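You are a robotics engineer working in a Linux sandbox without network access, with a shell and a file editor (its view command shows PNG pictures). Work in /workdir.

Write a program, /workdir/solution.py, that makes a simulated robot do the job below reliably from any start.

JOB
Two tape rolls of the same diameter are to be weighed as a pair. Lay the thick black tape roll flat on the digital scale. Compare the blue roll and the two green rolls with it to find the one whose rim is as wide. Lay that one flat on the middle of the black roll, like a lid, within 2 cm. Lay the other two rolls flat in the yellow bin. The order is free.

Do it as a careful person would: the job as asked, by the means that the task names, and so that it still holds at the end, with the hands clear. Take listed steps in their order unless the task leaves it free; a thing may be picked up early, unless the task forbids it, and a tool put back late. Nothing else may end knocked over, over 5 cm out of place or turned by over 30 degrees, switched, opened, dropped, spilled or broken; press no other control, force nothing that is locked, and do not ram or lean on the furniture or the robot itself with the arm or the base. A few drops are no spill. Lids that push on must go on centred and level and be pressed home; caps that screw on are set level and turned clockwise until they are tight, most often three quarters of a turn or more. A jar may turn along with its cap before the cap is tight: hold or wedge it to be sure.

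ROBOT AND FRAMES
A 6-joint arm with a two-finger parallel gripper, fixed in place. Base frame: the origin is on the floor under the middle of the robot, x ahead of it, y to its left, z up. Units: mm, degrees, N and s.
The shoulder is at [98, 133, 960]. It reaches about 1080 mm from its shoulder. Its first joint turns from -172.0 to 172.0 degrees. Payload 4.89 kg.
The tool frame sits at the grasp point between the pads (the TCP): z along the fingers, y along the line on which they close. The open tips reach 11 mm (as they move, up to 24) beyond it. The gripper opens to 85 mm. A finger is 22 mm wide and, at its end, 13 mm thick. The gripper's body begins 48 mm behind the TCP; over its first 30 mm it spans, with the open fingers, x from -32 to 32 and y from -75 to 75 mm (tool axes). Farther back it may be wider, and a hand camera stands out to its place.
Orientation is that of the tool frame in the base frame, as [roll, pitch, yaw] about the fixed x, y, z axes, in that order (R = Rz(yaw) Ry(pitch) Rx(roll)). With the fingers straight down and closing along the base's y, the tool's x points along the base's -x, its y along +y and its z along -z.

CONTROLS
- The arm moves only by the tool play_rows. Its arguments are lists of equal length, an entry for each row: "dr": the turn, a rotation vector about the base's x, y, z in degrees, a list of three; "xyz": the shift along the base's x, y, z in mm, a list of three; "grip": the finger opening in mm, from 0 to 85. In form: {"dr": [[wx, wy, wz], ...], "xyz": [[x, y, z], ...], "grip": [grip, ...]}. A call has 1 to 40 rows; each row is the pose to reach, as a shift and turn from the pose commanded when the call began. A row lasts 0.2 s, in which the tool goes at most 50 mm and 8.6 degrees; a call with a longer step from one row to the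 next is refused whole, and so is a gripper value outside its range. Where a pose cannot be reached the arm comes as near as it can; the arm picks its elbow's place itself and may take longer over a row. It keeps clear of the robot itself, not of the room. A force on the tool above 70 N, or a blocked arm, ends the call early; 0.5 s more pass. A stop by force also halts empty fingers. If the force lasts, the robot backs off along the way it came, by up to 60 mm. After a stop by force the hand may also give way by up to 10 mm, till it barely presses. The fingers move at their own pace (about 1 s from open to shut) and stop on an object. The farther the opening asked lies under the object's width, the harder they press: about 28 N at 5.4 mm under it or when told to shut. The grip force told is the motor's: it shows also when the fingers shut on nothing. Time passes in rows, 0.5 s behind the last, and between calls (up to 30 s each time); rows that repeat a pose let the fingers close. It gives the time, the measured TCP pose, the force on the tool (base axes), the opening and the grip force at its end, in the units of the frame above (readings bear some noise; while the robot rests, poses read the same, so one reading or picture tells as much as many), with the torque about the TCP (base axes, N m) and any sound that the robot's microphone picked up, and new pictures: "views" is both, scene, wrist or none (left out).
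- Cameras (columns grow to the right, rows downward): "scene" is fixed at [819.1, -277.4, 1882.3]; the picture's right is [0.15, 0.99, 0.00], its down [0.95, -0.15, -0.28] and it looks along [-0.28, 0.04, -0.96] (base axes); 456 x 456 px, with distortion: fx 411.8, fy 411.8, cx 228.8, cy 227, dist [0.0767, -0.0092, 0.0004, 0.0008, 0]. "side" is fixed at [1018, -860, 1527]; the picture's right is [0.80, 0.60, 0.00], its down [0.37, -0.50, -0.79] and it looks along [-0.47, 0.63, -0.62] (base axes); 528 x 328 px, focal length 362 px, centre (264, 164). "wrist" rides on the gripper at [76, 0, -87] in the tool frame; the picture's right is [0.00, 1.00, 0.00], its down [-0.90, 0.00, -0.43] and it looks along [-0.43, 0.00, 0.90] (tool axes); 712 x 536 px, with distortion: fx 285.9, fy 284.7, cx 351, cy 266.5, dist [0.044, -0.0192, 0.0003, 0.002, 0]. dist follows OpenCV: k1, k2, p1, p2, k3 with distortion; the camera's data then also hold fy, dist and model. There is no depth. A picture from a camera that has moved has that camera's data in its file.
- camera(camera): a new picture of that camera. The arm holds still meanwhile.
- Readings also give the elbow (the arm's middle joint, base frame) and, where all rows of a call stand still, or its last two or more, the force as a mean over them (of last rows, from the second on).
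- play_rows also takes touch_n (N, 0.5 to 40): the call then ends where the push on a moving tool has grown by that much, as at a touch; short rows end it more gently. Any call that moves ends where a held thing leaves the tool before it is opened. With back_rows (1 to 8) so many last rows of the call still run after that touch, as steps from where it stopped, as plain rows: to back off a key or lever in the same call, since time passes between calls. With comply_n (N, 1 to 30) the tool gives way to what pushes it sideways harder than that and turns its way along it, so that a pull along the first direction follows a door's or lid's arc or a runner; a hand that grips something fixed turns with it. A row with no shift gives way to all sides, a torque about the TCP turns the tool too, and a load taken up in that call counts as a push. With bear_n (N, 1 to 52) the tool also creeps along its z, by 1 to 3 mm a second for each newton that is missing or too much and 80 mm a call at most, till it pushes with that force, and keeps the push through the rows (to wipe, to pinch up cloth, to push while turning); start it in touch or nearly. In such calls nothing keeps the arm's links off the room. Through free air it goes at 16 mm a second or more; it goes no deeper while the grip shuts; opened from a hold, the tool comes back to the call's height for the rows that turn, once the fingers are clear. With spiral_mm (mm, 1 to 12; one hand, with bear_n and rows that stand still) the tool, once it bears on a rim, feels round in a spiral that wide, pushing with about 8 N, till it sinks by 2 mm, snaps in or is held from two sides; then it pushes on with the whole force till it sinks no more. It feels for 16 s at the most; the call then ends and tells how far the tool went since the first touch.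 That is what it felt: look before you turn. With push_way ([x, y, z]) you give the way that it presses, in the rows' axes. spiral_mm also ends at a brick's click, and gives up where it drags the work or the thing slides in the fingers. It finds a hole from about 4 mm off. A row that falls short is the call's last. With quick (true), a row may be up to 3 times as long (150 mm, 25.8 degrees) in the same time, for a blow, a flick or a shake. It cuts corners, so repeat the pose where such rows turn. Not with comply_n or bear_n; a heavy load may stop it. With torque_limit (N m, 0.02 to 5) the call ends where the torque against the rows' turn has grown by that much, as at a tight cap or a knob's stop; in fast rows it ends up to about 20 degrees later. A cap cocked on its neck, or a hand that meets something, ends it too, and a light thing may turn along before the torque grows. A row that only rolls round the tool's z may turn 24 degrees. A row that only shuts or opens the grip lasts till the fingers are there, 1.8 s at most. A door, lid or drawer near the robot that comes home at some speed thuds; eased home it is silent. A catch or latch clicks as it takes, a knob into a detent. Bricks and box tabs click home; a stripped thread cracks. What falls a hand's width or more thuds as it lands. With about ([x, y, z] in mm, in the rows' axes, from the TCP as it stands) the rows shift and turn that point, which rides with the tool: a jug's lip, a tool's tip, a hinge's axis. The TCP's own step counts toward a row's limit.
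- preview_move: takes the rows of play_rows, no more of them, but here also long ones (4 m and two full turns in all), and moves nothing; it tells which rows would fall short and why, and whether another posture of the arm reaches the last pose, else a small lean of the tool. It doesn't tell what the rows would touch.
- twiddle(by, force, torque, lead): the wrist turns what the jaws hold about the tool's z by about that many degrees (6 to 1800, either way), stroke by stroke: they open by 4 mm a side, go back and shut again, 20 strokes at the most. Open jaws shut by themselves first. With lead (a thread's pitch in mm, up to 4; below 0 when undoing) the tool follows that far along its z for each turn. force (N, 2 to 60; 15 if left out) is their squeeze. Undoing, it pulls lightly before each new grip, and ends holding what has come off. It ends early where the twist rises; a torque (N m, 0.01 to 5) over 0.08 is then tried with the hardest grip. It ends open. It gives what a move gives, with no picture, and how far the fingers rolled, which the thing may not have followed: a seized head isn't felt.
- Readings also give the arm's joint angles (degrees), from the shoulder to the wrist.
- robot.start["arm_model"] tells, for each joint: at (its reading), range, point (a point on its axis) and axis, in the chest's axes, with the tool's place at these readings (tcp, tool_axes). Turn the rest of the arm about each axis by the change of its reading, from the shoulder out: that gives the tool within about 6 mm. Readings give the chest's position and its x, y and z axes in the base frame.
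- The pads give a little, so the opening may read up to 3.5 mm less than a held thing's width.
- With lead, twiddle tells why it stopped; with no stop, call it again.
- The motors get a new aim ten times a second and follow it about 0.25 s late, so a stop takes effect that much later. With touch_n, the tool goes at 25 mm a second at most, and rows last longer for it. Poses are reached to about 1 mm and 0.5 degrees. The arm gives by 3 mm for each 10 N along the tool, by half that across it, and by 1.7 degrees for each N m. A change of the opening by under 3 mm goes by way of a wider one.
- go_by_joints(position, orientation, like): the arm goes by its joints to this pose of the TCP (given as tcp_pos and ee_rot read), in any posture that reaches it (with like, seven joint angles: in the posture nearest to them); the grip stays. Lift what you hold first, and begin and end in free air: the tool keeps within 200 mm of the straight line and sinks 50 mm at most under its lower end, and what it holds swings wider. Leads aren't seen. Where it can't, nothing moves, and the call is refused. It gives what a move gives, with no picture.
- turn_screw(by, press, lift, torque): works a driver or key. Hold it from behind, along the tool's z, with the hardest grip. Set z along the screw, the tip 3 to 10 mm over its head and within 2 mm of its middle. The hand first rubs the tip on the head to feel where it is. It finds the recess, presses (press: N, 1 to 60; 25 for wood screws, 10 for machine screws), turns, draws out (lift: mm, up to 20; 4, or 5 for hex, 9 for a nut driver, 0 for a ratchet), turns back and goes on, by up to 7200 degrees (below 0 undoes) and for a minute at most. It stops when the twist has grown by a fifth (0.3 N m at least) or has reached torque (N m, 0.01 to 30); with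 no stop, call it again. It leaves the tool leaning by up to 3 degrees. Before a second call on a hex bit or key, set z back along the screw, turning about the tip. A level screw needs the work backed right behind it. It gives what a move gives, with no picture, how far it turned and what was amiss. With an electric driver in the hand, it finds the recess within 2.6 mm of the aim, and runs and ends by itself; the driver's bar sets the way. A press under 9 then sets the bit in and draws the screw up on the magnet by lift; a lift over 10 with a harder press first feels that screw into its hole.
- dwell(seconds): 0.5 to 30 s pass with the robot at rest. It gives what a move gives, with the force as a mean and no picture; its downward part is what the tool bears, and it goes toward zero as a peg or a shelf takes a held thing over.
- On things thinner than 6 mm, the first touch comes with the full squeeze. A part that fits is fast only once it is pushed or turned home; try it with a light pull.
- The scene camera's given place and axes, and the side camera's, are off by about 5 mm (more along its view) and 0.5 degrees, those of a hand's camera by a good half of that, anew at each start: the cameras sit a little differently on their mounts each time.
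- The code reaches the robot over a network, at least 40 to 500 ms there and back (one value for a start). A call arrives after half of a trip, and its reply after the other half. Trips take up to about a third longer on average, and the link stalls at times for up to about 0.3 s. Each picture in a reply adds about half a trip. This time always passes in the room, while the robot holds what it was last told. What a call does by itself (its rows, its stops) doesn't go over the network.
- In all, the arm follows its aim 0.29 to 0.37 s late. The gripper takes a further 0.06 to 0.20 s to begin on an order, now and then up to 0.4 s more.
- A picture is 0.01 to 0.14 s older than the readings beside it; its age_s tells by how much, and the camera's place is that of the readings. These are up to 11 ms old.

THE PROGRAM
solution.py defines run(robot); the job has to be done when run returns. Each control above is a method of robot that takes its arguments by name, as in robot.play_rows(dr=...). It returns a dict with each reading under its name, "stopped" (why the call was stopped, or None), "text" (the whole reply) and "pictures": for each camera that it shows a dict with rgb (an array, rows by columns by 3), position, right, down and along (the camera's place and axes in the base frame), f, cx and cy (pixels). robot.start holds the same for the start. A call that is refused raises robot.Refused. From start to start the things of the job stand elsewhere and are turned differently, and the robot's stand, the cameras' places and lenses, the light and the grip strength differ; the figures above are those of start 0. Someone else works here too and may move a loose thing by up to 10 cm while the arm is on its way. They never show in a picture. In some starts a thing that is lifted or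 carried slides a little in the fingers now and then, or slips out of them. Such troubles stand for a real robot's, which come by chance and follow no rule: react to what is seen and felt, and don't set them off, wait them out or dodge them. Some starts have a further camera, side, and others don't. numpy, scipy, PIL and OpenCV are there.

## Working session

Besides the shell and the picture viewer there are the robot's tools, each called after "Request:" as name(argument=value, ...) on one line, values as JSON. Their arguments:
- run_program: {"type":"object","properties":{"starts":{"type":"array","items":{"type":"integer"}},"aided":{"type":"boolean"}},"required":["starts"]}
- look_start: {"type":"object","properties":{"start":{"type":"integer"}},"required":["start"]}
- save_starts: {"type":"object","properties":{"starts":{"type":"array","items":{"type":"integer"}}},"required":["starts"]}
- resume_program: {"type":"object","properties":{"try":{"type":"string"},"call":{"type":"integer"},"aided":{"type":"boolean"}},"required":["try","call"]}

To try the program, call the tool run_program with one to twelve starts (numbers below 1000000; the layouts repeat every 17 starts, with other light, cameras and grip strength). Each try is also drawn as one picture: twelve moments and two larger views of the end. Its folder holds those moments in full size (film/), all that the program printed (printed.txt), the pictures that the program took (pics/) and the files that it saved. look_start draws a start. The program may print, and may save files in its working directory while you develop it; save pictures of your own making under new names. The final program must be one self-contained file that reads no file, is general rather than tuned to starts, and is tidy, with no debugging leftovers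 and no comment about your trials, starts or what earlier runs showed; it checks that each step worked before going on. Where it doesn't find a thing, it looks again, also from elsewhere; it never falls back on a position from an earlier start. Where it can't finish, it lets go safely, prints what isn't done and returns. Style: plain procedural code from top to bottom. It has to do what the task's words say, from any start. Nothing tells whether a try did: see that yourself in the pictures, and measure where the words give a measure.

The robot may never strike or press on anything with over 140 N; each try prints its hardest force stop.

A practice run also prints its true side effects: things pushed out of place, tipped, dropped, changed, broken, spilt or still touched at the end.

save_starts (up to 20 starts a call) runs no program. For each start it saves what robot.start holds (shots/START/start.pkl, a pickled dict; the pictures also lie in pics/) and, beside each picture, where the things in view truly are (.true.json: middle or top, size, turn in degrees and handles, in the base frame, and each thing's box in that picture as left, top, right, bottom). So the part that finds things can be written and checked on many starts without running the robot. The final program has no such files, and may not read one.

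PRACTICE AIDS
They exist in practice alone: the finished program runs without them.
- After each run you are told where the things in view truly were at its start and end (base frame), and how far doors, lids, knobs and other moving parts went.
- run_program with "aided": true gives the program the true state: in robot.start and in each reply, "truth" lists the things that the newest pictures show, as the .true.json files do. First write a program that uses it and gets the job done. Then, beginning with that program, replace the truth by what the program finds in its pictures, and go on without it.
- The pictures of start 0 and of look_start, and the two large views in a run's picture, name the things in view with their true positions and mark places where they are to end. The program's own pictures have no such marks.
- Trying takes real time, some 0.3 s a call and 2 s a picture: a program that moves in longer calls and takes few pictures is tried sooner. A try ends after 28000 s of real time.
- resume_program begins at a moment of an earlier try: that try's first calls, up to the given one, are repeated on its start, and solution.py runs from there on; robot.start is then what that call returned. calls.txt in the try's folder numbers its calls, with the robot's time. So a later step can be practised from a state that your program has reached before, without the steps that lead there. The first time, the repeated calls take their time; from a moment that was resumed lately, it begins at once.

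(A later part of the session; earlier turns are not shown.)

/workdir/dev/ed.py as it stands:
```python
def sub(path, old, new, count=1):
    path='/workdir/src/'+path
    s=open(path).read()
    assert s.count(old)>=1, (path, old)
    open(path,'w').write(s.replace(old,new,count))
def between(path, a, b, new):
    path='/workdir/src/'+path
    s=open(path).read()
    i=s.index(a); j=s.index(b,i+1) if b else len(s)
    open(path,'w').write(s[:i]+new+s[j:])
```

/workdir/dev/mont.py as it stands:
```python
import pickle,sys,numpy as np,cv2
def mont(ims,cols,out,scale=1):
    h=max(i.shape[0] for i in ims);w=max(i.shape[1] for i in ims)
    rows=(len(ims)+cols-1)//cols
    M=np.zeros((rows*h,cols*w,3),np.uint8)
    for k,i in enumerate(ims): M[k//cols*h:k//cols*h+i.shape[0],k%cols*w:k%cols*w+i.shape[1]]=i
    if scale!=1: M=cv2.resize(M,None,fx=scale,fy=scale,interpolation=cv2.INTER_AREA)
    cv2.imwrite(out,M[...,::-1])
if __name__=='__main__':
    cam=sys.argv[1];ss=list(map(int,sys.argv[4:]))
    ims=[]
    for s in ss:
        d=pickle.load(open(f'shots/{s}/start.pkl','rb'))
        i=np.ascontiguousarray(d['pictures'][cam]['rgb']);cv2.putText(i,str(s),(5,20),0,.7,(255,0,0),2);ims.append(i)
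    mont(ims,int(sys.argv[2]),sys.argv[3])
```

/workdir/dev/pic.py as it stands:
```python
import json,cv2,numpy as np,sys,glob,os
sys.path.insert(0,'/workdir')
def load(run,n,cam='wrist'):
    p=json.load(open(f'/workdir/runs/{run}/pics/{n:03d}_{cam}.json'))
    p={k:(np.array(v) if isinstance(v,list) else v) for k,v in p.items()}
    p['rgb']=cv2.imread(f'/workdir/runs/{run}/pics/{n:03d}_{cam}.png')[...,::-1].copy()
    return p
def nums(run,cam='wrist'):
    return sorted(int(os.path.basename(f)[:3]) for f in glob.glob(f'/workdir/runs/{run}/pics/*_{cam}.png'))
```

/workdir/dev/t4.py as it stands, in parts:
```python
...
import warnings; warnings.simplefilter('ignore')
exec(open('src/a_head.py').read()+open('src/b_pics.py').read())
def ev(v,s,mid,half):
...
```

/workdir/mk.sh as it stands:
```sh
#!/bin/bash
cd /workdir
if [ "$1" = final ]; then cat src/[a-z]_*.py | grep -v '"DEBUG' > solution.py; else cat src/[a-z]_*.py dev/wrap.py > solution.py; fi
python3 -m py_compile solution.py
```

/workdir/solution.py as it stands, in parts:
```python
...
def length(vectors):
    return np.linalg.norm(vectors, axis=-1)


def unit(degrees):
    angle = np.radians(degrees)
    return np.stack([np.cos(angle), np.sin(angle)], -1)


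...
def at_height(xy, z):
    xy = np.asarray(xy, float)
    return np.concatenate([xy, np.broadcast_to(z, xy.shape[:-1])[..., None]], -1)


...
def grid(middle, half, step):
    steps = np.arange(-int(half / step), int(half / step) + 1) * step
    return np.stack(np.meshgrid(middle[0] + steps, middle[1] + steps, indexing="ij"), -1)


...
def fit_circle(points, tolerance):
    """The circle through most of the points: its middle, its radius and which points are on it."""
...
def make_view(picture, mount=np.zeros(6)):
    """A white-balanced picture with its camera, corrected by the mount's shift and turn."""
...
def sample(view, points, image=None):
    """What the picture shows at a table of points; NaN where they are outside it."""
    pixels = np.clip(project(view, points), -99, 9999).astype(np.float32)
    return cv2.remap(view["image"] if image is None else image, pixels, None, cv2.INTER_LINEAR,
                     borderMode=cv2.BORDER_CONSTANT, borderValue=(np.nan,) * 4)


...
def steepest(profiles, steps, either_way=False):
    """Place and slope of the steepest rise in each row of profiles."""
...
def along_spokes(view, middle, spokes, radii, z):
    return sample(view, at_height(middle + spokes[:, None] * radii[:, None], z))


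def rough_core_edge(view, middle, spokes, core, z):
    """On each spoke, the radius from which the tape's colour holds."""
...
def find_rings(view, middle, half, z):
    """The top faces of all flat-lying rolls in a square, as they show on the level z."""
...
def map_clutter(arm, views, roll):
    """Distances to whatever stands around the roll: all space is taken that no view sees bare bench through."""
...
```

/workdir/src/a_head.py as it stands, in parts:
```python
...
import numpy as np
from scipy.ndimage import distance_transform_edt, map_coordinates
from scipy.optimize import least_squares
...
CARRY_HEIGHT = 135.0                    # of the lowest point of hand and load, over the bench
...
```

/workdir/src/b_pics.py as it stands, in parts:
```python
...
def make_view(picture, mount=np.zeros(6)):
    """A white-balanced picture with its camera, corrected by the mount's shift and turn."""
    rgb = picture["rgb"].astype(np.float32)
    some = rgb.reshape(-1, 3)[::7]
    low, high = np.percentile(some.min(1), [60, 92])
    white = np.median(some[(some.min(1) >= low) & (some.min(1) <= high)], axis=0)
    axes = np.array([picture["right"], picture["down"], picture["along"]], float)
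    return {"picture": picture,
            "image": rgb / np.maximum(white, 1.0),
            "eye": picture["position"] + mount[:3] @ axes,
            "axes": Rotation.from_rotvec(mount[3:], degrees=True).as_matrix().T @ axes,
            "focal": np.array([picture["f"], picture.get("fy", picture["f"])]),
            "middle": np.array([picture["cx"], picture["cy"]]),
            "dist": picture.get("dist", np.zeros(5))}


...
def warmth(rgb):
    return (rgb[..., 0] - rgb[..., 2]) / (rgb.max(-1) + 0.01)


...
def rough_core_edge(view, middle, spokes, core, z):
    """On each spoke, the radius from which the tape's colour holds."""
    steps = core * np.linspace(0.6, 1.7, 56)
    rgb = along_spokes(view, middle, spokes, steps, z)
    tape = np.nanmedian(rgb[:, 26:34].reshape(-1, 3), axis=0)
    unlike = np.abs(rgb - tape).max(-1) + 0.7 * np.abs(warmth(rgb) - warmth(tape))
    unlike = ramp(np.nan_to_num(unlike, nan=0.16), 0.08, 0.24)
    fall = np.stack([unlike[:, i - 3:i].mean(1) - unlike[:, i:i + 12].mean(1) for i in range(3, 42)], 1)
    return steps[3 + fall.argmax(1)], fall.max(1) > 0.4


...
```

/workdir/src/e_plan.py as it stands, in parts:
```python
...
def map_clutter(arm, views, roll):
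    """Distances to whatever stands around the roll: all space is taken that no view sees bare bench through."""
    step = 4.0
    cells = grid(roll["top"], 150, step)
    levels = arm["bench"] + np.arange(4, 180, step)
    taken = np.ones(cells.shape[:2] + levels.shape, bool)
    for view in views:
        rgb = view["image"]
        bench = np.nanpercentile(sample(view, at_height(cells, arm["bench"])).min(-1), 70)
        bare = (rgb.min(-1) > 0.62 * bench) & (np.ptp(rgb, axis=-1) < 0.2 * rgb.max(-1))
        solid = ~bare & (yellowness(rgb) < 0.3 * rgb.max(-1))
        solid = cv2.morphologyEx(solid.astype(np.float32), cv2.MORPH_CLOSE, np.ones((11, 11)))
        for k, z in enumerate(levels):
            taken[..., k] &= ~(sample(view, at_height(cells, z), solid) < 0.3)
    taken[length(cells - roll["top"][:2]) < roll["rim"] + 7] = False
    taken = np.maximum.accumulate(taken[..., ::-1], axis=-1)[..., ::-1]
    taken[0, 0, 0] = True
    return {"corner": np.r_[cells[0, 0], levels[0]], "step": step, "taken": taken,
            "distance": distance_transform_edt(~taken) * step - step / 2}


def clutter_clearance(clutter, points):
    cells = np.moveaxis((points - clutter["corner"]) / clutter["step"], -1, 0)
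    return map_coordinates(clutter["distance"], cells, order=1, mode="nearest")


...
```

View /workdir/runs/005_start0/film.png

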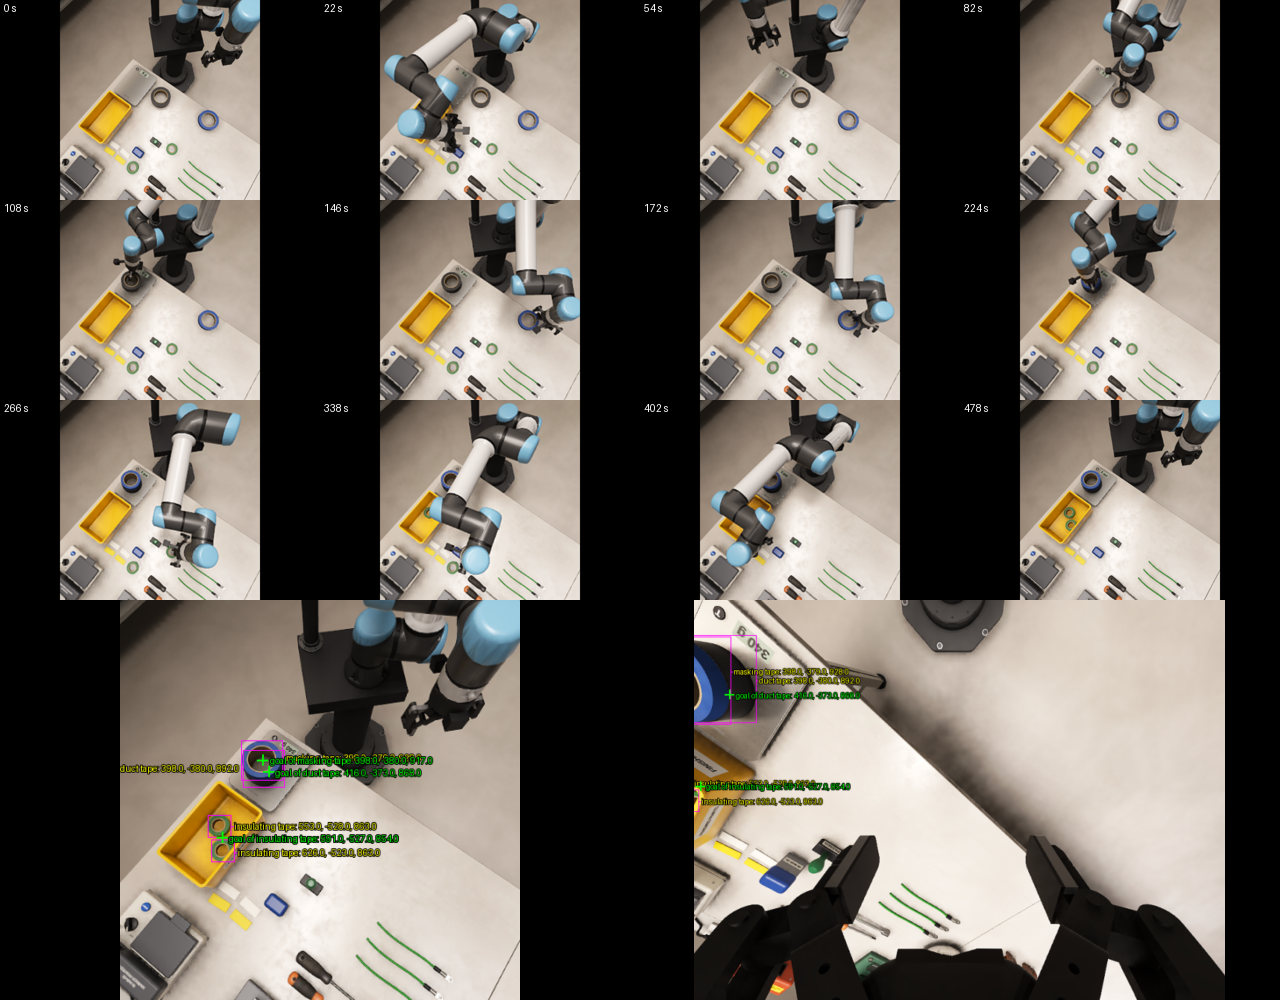

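```bash
cd /workdir && grep -n "" runs/005_start0/log.txt | sed -n '44,150p' | grep -v truth | cut -c1-170; ls runs/005_start0/pics | grep png | tr '\n' ' '
```

```text
45:DEBUG located black [ 509.  -223.5  897.2] tilt 0.5
46:DEBUG grip black lean 8 yaw 255.0 room 6.4
47:# 28 t76 26 rows g39  [485.7, -196.2, 1051.9] w 38.6 F [0.7, -0.7, -0.1] M [0.04, 0.0, 0.03]  
48:# 29 t82 26 rows g39  [464.8, -210.3, 1010.2] w 38.6 F [0.0, -0.3, -0.2] M [-0.07, 0.0, 0.0]  
49:# 30 t86 6 rows g39 touch [463.8, -210.4, 945.9] w 38.6 F [0.8, 0.1, 0.5] M [0.03, -0.01, -0.01]  
50:# 31 camera {'camera': 'wrist'}
52:DEBUG hover [array([ 0.1,  1. , -0.3])]
53:# 32 t90 13 rows g39 touch [463.7, -209.5, 890.5] w 38.6 F [-0.7, 0.2, -0.5] M [-0.02, 0.04, 0.01]  
54:DEBUG at grip [-0.6 -0.3 -0.4]
55:# 33 t92 3 rows g0  [463.7, -209.4, 890.6] w 19.1 F [0.0, -0.2, -0.7] M [0.06, 0.1, 0.02]  
56:DEBUG width 19.1 20.6
57:# 34 t95 9 rows g0  [463.3, -208.7, 1027.0] w 19.1 F [0.1, 0.4, -2.1] M [0.05, 0.1, 0.02]  
58:# 35 t98 11 rows g0  [370.4, -360.2, 1025.5] w 18.8 F [-0.1, 0.4, -2.1] M [0.05, 0.12, 0.02]  
59:# 36 camera {'camera': 'wrist'}
61:DEBUG in hand [ 15.9   4.7 -16.6] tilt 0.5 cover 0.50
62:DEBUG ring True
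63:DEBUG goal (array([1.9, 2. ]), np.float64(-0.3))
64:# 37 t101 3 rows g0  [370.2, -360.1, 1043.9] w 18.8 F [0.4, 0.0, -2.3] M [0.02, 0.07, -0.01]  
65:# 38 t102 3 rows g0  [352.9, -363.3, 1043.4] w 18.8 F [1.6, -0.4, -2.3] M [-0.01, 0.06, -0.01]  
66:# 39 t108 21 rows g0 touch [353.5, -364.3, 934.3] w 18.1 F [0.2, -0.1, -3.2] M [0.06, 0.1, 0.01]  
67:# 40 t111 11 rows g0 touch [354.2, -364.0, 924.7] w 18.1 F [-0.2, 0.8, -1.2] M [0.06, 0.14, 0.01] stopped in row 10: the force on the tool changed by as much as was as
68:DEBUG down [ 0.8  0.  -2. ] sag 0.5
69:# 41 t113 3 rows g39  [354.2, -364.0, 924.7] w 38.3 F [-0.2, -0.2, 1.1] M [-0.03, -0.02, 0.01]  
70:# 42 t115 8 rows g39 touch [354.2, -364.3, 964.6] w 38.3 F [-0.4, 0.2, -0.8] M [0.0, 0.02, 0.02]  
71:# 43 t117 4 rows g39  [354.0, -363.6, 1010.3] w 38.3 F [0.6, 0.1, -0.7] M [0.04, -0.02, 0.0]  
72:# 44 t120 3 rows g85  [354.0, -363.6, 1010.3] w 85.5 F [0.1, 0.6, 0.8] M [0.01, 0.0, -0.02]  
73:# 45 t122 7 rows g85  [356.5, -263.6, 1071.3] w 85.5 F [0.1, 0.4, -0.4] M [0.0, 0.01, 0.01]  
74:# 46 camera {'camera': 'wrist'}
76:# 47 t125 7 rows g85  [386.6, -382.1, 1093.3] w 85.5 F [-0.1, 0.0, 0.4] M [0.04, -0.01, -0.02]  
77:# 48 camera {'camera': 'wrist'}
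79:# 49 t128 8 rows g85  [508.5, -292.8, 1072.1] w 85.5 F [-0.2, -0.1, -0.1] M [0.02, 0.03, 0.01]  
80:# 50 camera {'camera': 'wrist'}
82:DEBUG located black [ 398.  -378.6  915. ] tilt 0.4
83:# 51 t133 16 rows g85  [597.5, 86.9, 1086.6] w 85.5 F [0.8, -1.0, 0.2] M [0.01, -0.01, -0.01]  
84:# 52 camera {'camera': 'wrist'}
86:# 53 t137 8 rows g85  [729.7, 11.4, 1093.5] w 85.5 F [-1.1, 0.2, -1.7] M [0.01, 0.01, -0.01]  
87:# 54 camera {'camera': 'wrist'}
89:# 55 t140 8 rows g85  [714.7, 146.6, 1068.2] w 85.5 F [0.5, 0.0, -0.4] M [-0.01, 0.03, 0.0]  
90:# 56 camera {'camera': 'wrist'}
92:DEBUG located blue [679.8  24.6 874.1] tilt 0.7
93:DEBUG grip blue lean 0 yaw 300.0 room 41.8
94:# 57 t146 12 rows g37  [719.3, 46.9, 1009.4] w 37.6 F [0.0, 1.1, 0.1] M [-0.02, -0.02, 0.01]  
95:# 58 t150 7 rows g37 touch [720.2, 49.1, 931.5] w 37.6 F [0.2, 0.2, -0.4] M [-0.04, 0.01, -0.01]  
96:# 59 camera {'camera': 'wrist'}
98:DEBUG hover []
99:Setback: the blue roll is no longer where it was
100:# 60 t152 3 rows g37  [720.2, 49.0, 931.7] w 37.6 F [0.7, -0.9, -1.5] M [0.0, 0.0, 0.03]  
101:# 61 t154 5 rows g37  [720.3, 48.9, 1010.3] w 37.6 F [-0.2, -0.3, 0.6] M [-0.01, -0.02, 0.0]  
102:# 62 t157 9 rows g85  [558.6, 64.6, 1075.2] w 85.3 F [-0.1, 0.1, -0.3] M [0.03, -0.02, -0.04]  
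103:# 63 camera {'camera': 'wrist'}
105:# 64 t160 7 rows g85  [678.0, 2.2, 1092.8] w 85.3 F [-0.7, -0.3, 0.6] M [0.02, 0.0, -0.01]  
106:# 65 camera {'camera': 'wrist'}
108:# 66 t163 8 rows g85  [688.5, 151.9, 1072.2] w 85.3 F [0.6, 0.1, -0.6] M [0.02, -0.02, -0.03]  
109:# 67 camera {'camera': 'wrist'}
111:DEBUG located blue [679.8  24.5 874.1] tilt 0.4
112:DEBUG grip blue lean 0 yaw 315.0 room 29.0
113:# 68 t168 8 rows g37  [711.5, 56.3, 1009.7] w 36.7 F [0.9, 0.3, -0.2] M [0.0, 0.0, 0.0]  
114:# 69 t172 7 rows g37 touch [712.5, 57.3, 931.2] w 36.7 F [-1.2, 0.5, 0.2] M [0.03, -0.03, 0.02]  
115:# 70 camera {'camera': 'wrist'}
117:DEBUG hover []
118:Setback: the blue roll is no longer where it was
119:# 71 t174 3 rows g37  [712.6, 57.2, 931.2] w 36.7 F [0.4, -0.1, 0.3] M [0.0, 0.03, 0.0]  
120:# 72 t176 5 rows g37  [712.4, 56.8, 1010.9] w 36.7 F [0.6, -0.8, -0.4] M [0.0, 0.04, 0.01]  
121:# 73 t179 9 rows g85  [553.3, 47.9, 1071.6] w 85.2 F [0.3, 0.0, 0.5] M [0.0, -0.01, 0.0]  
122:# 74 camera {'camera': 'wrist'}
124:# 75 t182 7 rows g85  [657.6, -14.4, 1091.7] w 85.2 F [0.1, 0.3, -0.3] M [-0.02, 0.01, -0.02]  
125:# 76 camera {'camera': 'wrist'}
127:# 77 t185 8 rows g85  [669.9, 148.0, 1076.8] w 85.2 F [-0.3, -0.6, 0.0] M [0.01, -0.01, 0.0]  
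128:# 78 camera {'camera': 'wrist'}
130:DEBUG located blue [679.8  24.4 874.5] tilt 0.8
131:DEBUG grip blue lean 0 yaw 330.0 room 34.8
132:# 79 t190 7 rows g37  [702.1, 63.6, 1010.0] w 36.6 F [-0.4, 1.5, 0.4] M [0.01, 0.0, 0.02]  
133:# 80 t194 7 rows g37 touch [703.5, 64.4, 931.2] w 36.6 F [-0.5, 0.1, 0.2] M [0.02, 0.0, -0.01]  
134:# 81 camera {'camera': 'wrist'}
136:DEBUG hover [array([-0.9, -0.4, -0.7])]
137:# 82 t198 13 rows g37 touch [702.2, 64.5, 877.1] w 36.6 F [0.4, 0.5, -1.1] M [0.0, -0.02, 0.03]  
138:DEBUG at grip [0.2 0.5 0.4]
139:# 83 t201 3 rows g0  [702.1, 64.0, 877.1] w 19.1 F [0.2, -1.0, 0.2] M [0.02, -0.05, -0.03]  
140:DEBUG width 19.1 19.0
141:# 84 t204 9 rows g0  [702.8, 64.3, 1012.3] w 19.1 F [0.4, 0.1, -1.4] M [0.05, 0.0, 0.0]  
142:# 85 t210 27 rows g0  [384.4, -304.0, 1011.9] w 19.1 F [0.9, -1.1, 0.0] M [0.01, -0.04, 0.02]  
143:# 86 camera {'camera': 'wrist'}
145:DEBUG ring False
146:DEBUG goal [array([-0.1,  0.3, -0.2])]
147:# 87 t213 7 rows g0  [443.1, -370.5, 1012.8] w 19.1 F [-0.3, -0.5, -1.2] M [0.0, -0.04, 0.01]  
148:# 88 t217 12 rows g0 touch [444.1, -370.6, 950.5] w 19.1 F [-0.1, 0.0, -1.1] M [0.01, -0.05, 0.0]  
149:# 89 t219 11 rows g0 touch [443.3, -370.4, 943.4] w 19.1 F [0.7, -0.3, -0.3] M [0.05, -0.02, -0.01] stopped in row 9: the force on the tool changed by as much as was 
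150:DEBUG down [-0.1  0.2  0.9] sag 0.0
000_scene.png 000_side.png 000_wrist.png 003_scene.png 006_wrist.png 009_wrist.png 012_wrist.png 015_wrist.png 017_wrist.png 020_wrist.png 022_wrist.png 025_wrist.png 027_wrist.png 030_wrist.png 032_wrist.png 035_wrist.png 041_wrist.png 048_wrist.png 061_wrist.png 063_wrist.png 065_wrist.png 068_wrist.png 070_wrist.png 072_wrist.png 076_wrist.png 081_wrist.png 083_wrist.png 086_wrist.png 090_wrist.png 094_wrist.png 097_wrist.png 099_wrist.png 103_wrist.png 109_wrist.png 119_wrist.png 121_wrist.png 124_wrist.png 126_wrist.png 128_wrist.png 130_wrist.png 134_wrist.png 141_wrist.png 143_wrist.png 145_wrist.png 149_wrist.png 155_wrist.png 165_wrist.png 167_wrist.png 169_wrist.png 172_wrist.png 174_wrist.png 176_wrist.png 179_wrist.png 186_wrist.png 188_wrist.png 190_wrist.png 194_wrist.png 201_wrist.png 211_wrist.png 213_wrist.png 215_wrist.png 217_wrist.png 219_wrist.png 222_wrist.png 224_wrist.png 226_wrist.png 228_wrist.png 230_wrist.png 232_wrist.png 234_wrist.png 
```

```bash
cd /workdir && grep -A1 "^# 36 \|^# 86 " runs/005_start0/log.txt | cut -c1-300; cat > dev/show.py <<'E'
import sys;sys.path.insert(0,'/workdir/dev')
from pic import *
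from mont import mont
run=sys.argv[1];cols=int(sys.argv[2]);ims=[]
for n in sys.argv[3:]:
    i=load(run,int(n))['rgb'];cv2.putText(i,n,(5,25),0,.9,(255,0,0),2);ims.append(i)
mont(ims,cols,'/workdir/dev/m1.png',min(1,1600/712/cols))
E
python3 dev/show.py 005_start0 2 41 48 76 109
```

```text
# 36 camera {'camera': 'wrist'}
#   truth [('duct', [415.0, -375.0, 1007.0], 7), ('digi', [416.0, -373.0, 868.0], None), ('mask', [680.0, 24.0, 862.0], 0), ('insu', [805.0, -208.0, 859.0], 0), ('done', [591.0, -527.0, 854.0], None), ('insu', [865.0, -427.0, 859.0], 0)]
--
# 86 camera {'camera': 'wrist'}
#   truth [('duct', [398.0, -380.0, 892.0], 0), ('digi', [416.0, -373.0, 868.0], None), ('mask', [339.0, -312.0, 998.0], 1), ('insu', [805.0, -208.0, 859.0], 0), ('done', [591.0, -527.0, 854.0], None), ('insu', [865.0, -427.0, 859.0], 0)]
```

View /workdir/dev/m1.png

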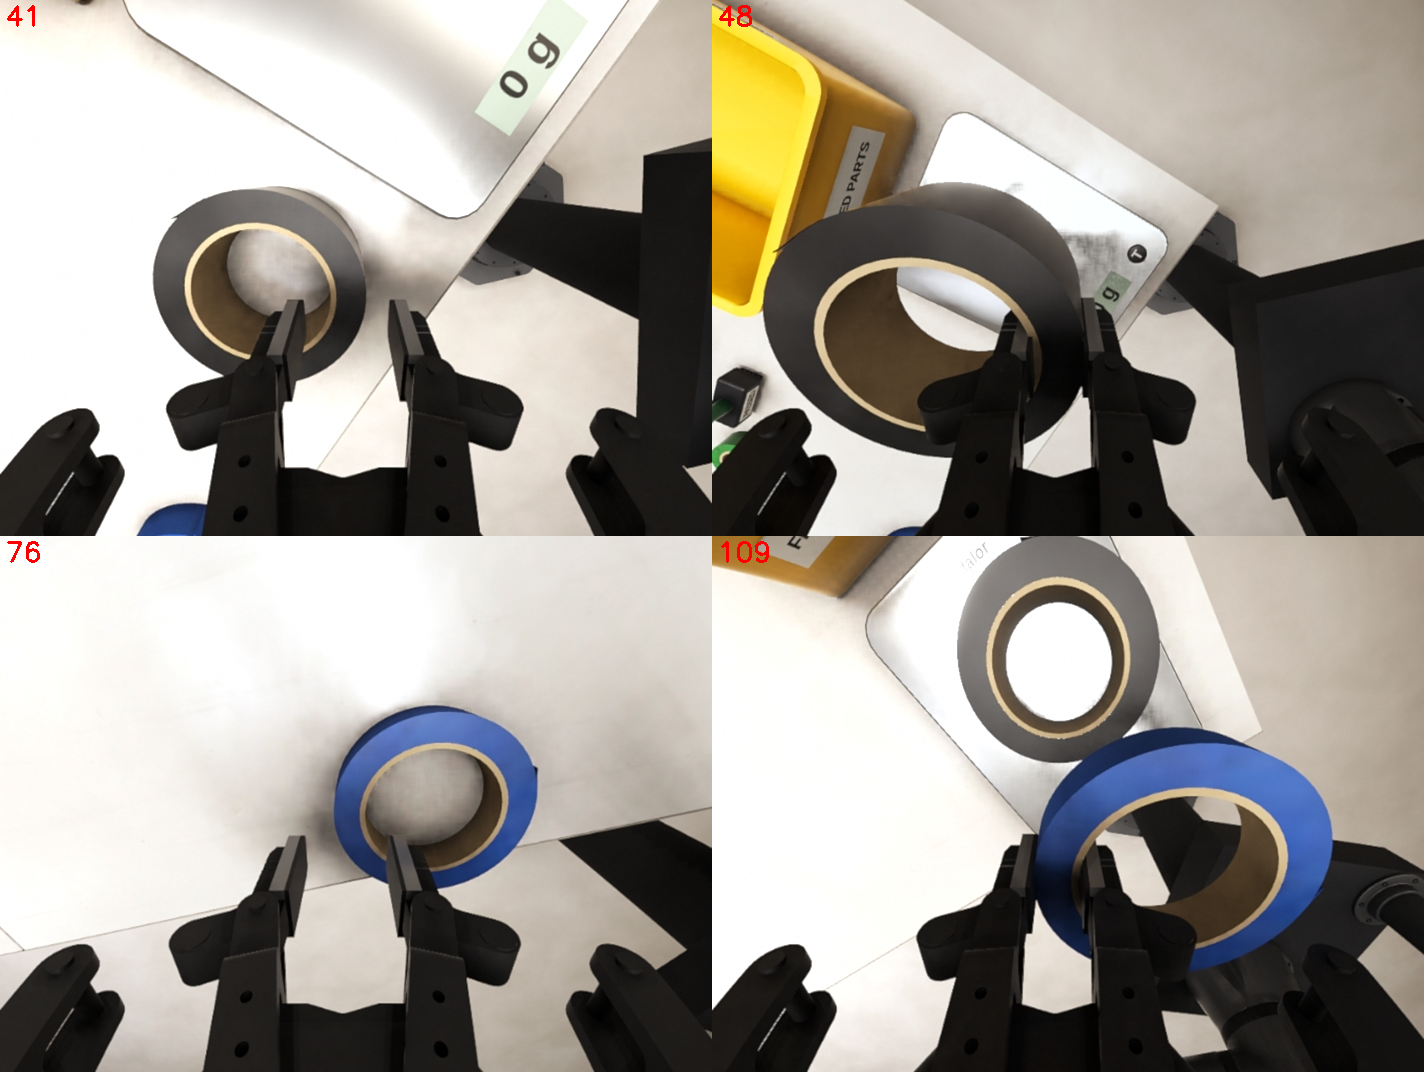

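```bash
cd /workdir && cat > dev/t8.py <<'E'
import sys;sys.path.insert(0,'dev')
from pic import *
from mont import mont
import solution as S, itertools, warnings
from solution import *
print=__builtins__.print
warnings.simplefilter('ignore')
mount=np.array([2.33,-1.21,-0.08,-0.19,0.13,0.15])
ims=[]
for n,mid,z in ((76,(680,24.5),874.5),(90,(680,24.5),874.5),(109,(339,-312),1010.5),(48,(415,-375),1031)):
    view=S.make_view(load('005_start0',n),mount)
    middle=np.array(mid,float);core=41.3
    print(n,[(r['colour'],r['point'].round(1),round(r['core'],1),r['cover']) for r in find_rings(view,middle,170,z)])
    im=(np.clip(np.nan_to_num(sample(view,at_height(grid(middle,75,0.3),z))),0,1)*255).astype(np.uint8).copy();m0=middle.copy()
    spokes = unit(np.arange(0, 360, 5.0))
    pixel = length(at_height(middle, z) - view["eye"]) / view["focal"][0]
    for rough in (True, True, False, False):
        if rough:
            radii, good = rough_core_edge(view, middle, spokes, core, z)
            radii = radii - 0.5 * pixel
        else:
            steps = core + np.linspace(-1, 1, 21) * (1.6 + 0.7 * pixel)
            radii, slope = steepest(-along_spokes(view, middle, spokes, steps, z)[..., 0], steps)
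            good = slope * max(pixel, 0.8) > 0.03
        tolerance = (1.2 if rough else 0.5) + 0.3 * pixel
        edge = middle + spokes[good] * radii[good, None]
        for e in edge: cv2.circle(im,tuple(((e-m0)/0.3+250).astype(int)[::-1].tolist()),2,(255,0,0) if rough else (0,255,0),-1)
        if good.sum()<5: break
        middle, core, on = fit_circle(edge, tolerance)
        print('  ',good.sum(),on.sum(),middle.round(1),round(core,1))
    ims.append(im)
mont(ims,2,'dev/m1.png')
E
python3 dev/t8.py
```

```text
76 [('blue', array([679.8,  24.5, 874.5]), np.float64(41.1), 0.8888888888888888)]
   30 30 [679.9  24.9] 42.0
   30 30 [679.9  25. ] 42.0
   65 63 [679.8  24.5] 41.1
   66 64 [679.8  24.5] 41.1
90 []
   30 30 [679.3  24.9] 42.0
   29 29 [679.6  24.2] 41.8
   65 65 [679.5  24.3] 41.1
   66 65 [679.5  24.3] 41.1
109 [('black', array([ 396.9, -379.3, 1010.5]), np.float64(19.7), 1.0)]
   22 22 [ 339.7 -311.3] 41.7
   22 21 [ 339.8 -311.2] 41.5
   58 56 [ 339.5 -311.3] 40.7
   58 57 [ 339.5 -311.3] 40.7
48 []
   60 43 [ 417.6 -375.4] 37.2
   63 43 [ 417.9 -375.5] 36.9
   50 30 [ 419.4 -376.8] 34.8
   41 36 [ 419.4 -376.8] 34.8
```

View /workdir/dev/m1.png

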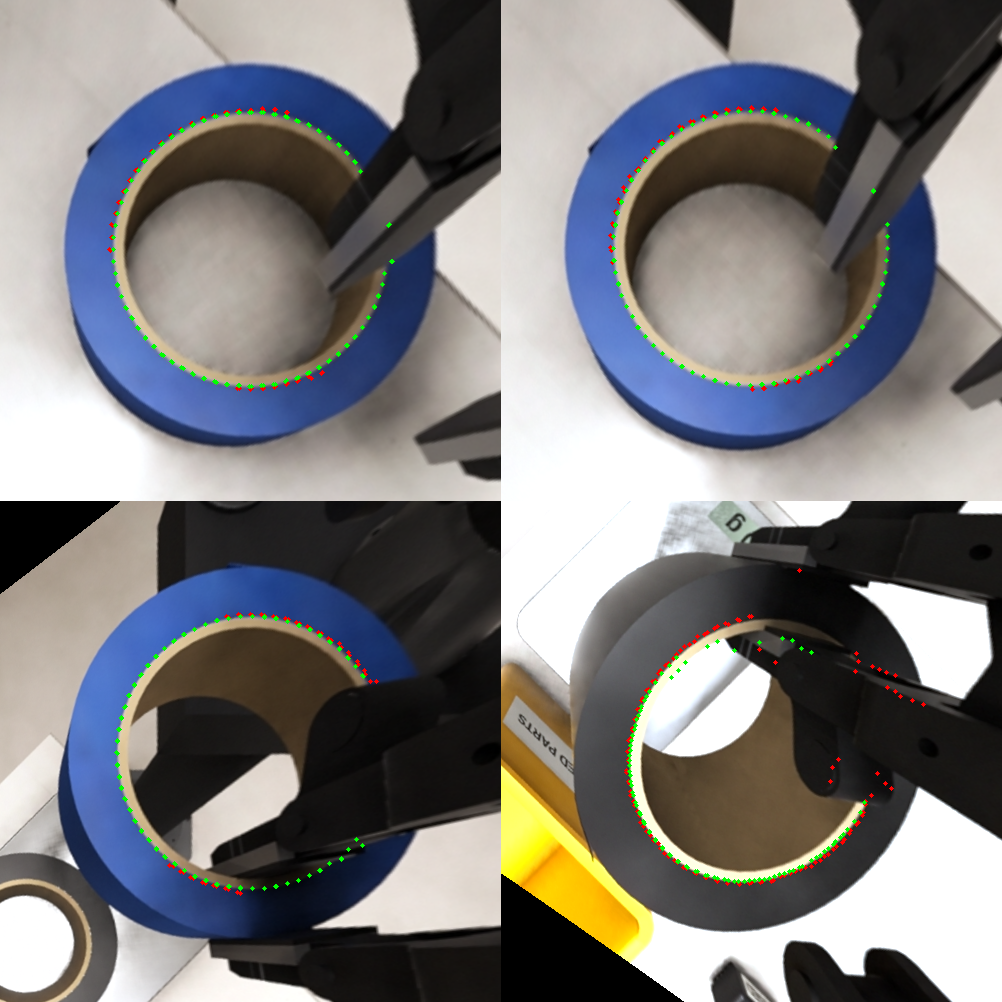

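```bash
cd /workdir && cat > dev/t9.py <<'E'
import sys;sys.path.insert(0,'dev')
from pic import *
from mont import mont
import solution as S, warnings
from solution import *
print=__builtins__.print
warnings.simplefilter('ignore')
mount=np.array([2.33,-1.21,-0.08,-0.19,0.13,0.15])
ims=[]
for ns,top in (((141,143,145),(820.2,-209.5,868.5)),((172,174,176),(865.4,-426.6,868.))):
    ps=[load('005_start0',n) for n in ns]
    vs=[make_view(p,mount) for p in ps]
    roll={'top':np.array(top),'rim':30.7}
    c=map_clutter({'bench':850.},vs,roll)
    h=c['taken'].sum(-1)*4
    ims.append(cv2.resize(cv2.applyColorMap(np.clip(h*1.4,0,255).astype(np.uint8),cv2.COLORMAP_TURBO)[...,::-1],(400,400),interpolation=cv2.INTER_NEAREST))
    for v in vs:
        ims.append((np.clip(np.nan_to_num(sample(v,at_height(grid(top,149.5,0.75),850.))),0,1)*255).astype(np.uint8))
mont(ims,4,'dev/m1.png')
E
python3 dev/t9.py
```

```text
(no output)
```

View /workdir/dev/m1.png

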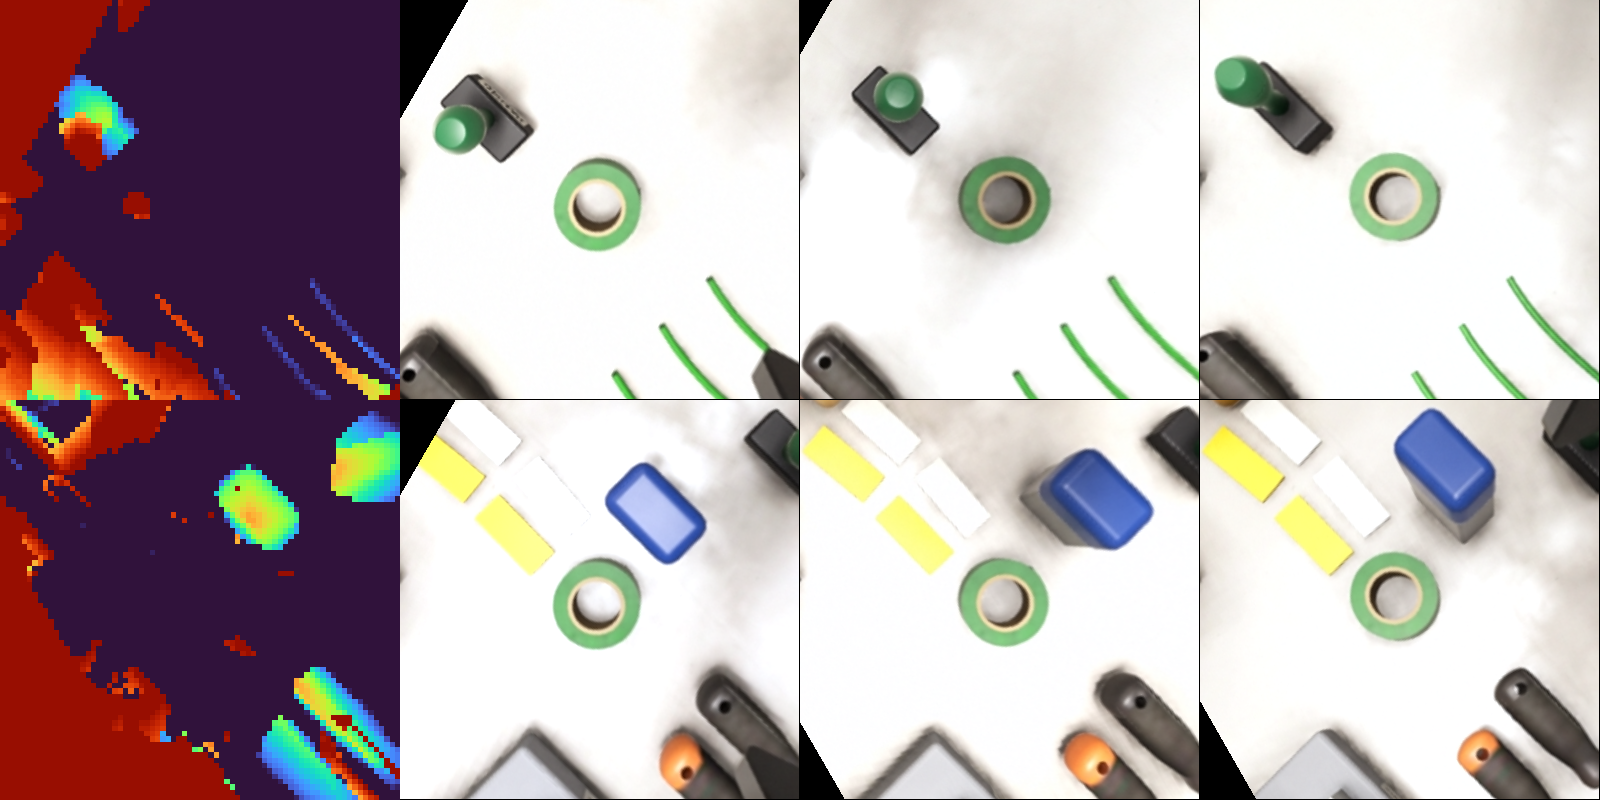

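```bash
cd /workdir && python3 - <<'E'
import sys;sys.path.insert(0,'/workdir/dev')
from ed import *
sub('e_plan.py','''    taken = np.maximum.accumulate(taken[..., ::-1], axis=-1)[..., ::-1]
    taken[0, 0, 0] = True
    return {"corner": np.r_[cells[0, 0], levels[0]], "step": step, "taken": taken,
            "distance": distance_transform_edt(~taken) * step - step / 2}''','''    for k in range(1, len(levels)):
        taken[..., k] &= binary_dilation(taken[..., k - 1]) if k % 2 else taken[..., k - 1]
    taken = np.maximum.accumulate(taken[..., ::-1], axis=-1)[..., ::-1]
    taken[0, 0, 0] = True
    distance = np.where(taken, 0.5 - distance_transform_edt(taken), distance_transform_edt(~taken) - 0.5)
    return {"corner": np.r_[cells[0, 0], levels[0]], "step": step, "taken": taken, "distance": distance * step}''')
sub('e_plan.py','levels = arm["bench"] + np.arange(4, 180, step)','levels = arm["bench"] + np.arange(4, CARRY_HEIGHT, step)')
sub('e_plan.py','''    return map_coordinates(clutter["distance"], cells, order=1, mode="nearest")''','''    over = np.maximum(cells[2] - clutter["distance"].shape[2], 0) * clutter["step"]
    return map_coordinates(clutter["distance"], cells, order=1, mode="nearest") + over''')
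sub('a_head.py','import distance_transform_edt','import binary_dilation, distance_transform_edt')
sub('b_pics.py','''    unlike = np.abs(rgb - tape).max(-1) + 0.7 * np.abs(warmth(rgb) - warmth(tape))
''','''    shade = np.clip(rgb @ tape / (tape @ tape), 0.65, 1.35)[..., None]
    unlike = np.abs(rgb - shade * tape).max(-1) + 0.7 * np.maximum(warmth(rgb) - max(warmth(tape), -0.2), 0)
''')
sub('b_pics.py','''    some = rgb.reshape(-1, 3)[::7]
    low, high = np.percentile(some.min(1), [60, 92])''','''    some = rgb.reshape(-1, 3)[::7]
    some = some[some.min(1) >= 0.4 * np.percentile(some.min(1), 97)]
    low, high = np.percentile(some.min(1), [40, 88])''')
E
./mk.sh; python3 dev/t9.py; cp dev/m1.png dev/m2.png; python3 dev/t8.py; cat dev/t1.py | head -40
```

```text
76 [('blue', array([679.8,  24.5, 874.5]), np.float64(41.1), 0.8888888888888888)]
   65 64 [679.6  24.3] 41.3
   65 64 [680.1  24.5] 41.4
   66 63 [679.8  24.5] 41.1
   66 64 [679.8  24.5] 41.1
90 [('blue', array([679.5,  24.3, 874.5]), np.float64(41.1), 0.9027777777777778)]
   66 64 [679.5  24.3] 41.4
   66 64 [679.6  24.3] 41.1
   66 65 [679.5  24.3] 41.1
   66 65 [679.5  24.3] 41.1
109 [('black', array([ 396.9, -379.3, 1010.5]), np.float64(19.7), 1.0), ('blue', array([ 339.5, -311.3, 1010.5]), np.float64(40.7), 0.7916666666666666)]
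   56 51 [ 339.4 -311.4] 41.0
   55 51 [ 339.4 -311.4] 40.8
   58 57 [ 339.5 -311.3] 40.7
   58 57 [ 339.5 -311.3] 40.7
48 [('black', array([ 419.4, -376.8, 1031. ]), np.float64(34.8), 0.5)]
   65 39 [ 417.5 -369.3] 42.4
   62 40 [ 417.8 -375.5] 37.0
   51 31 [ 419.3 -376.8] 34.8
   41 35 [ 419.4 -376.9] 34.7
import sys,time;sys.path.insert(0,'dev')
from data import *
from vis import *
import warnings; warnings.simplefilter('ignore')
def ev(pic,s,tag,verbose):
    v=make_view(pic); t=time.time(); rs=find_rings(v,AREA,875.); t=time.time()-t
    txt=[];used=set()
    for c,xy,R,z in rolls(s):
        hit=None
        for k,r in enumerate(rs):
            f=(v['eye'][2]-z)/(v['eye'][2]-875); p=v['eye']+(r['point']-v['eye'])*f
            if np.linalg.norm(p[:2]-xy)<30: hit=(r,p,f);used.add(k)
        u=project(v,np.r_[xy,z])
        if hit:
            r,p,f=hit; txt.append(f"{c[:3]}{'' if c==r['colour'] else '!!'} e{np.linalg.norm(p[:2]-xy):.0f} r{r['core']*f:.1f} R{r['rim']*f:.1f} c{r['cover']:.1f}")
        elif 20<u[0]<v['image'].shape[1]-20 and 20<u[1]<(290 if tag=='w' else v['image'].shape[0]-20): txt.append(f'{c} MISS {u.round()}')
    txt+=[f"FALSE {r['colour']} {r['point'].round()} {r['core']:.0f} {r['cover']:.1f}" for k,r in enumerate(rs) if k not in used]
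    l=' | '.join(txt)
    if verbose or 'MISS' in l or 'FALSE' in l or '!!' in l: print(s,tag,f'{t:.1f}s',l)
for s,d in starts():
    ev(d['pictures']['scene'],s,'s',0);ev(d['pictures']['wrist'],s,'w',0)
for s,o in views():
    for r in o[1:]: ev(r['pictures']['wrist'],s,'w',0)
```

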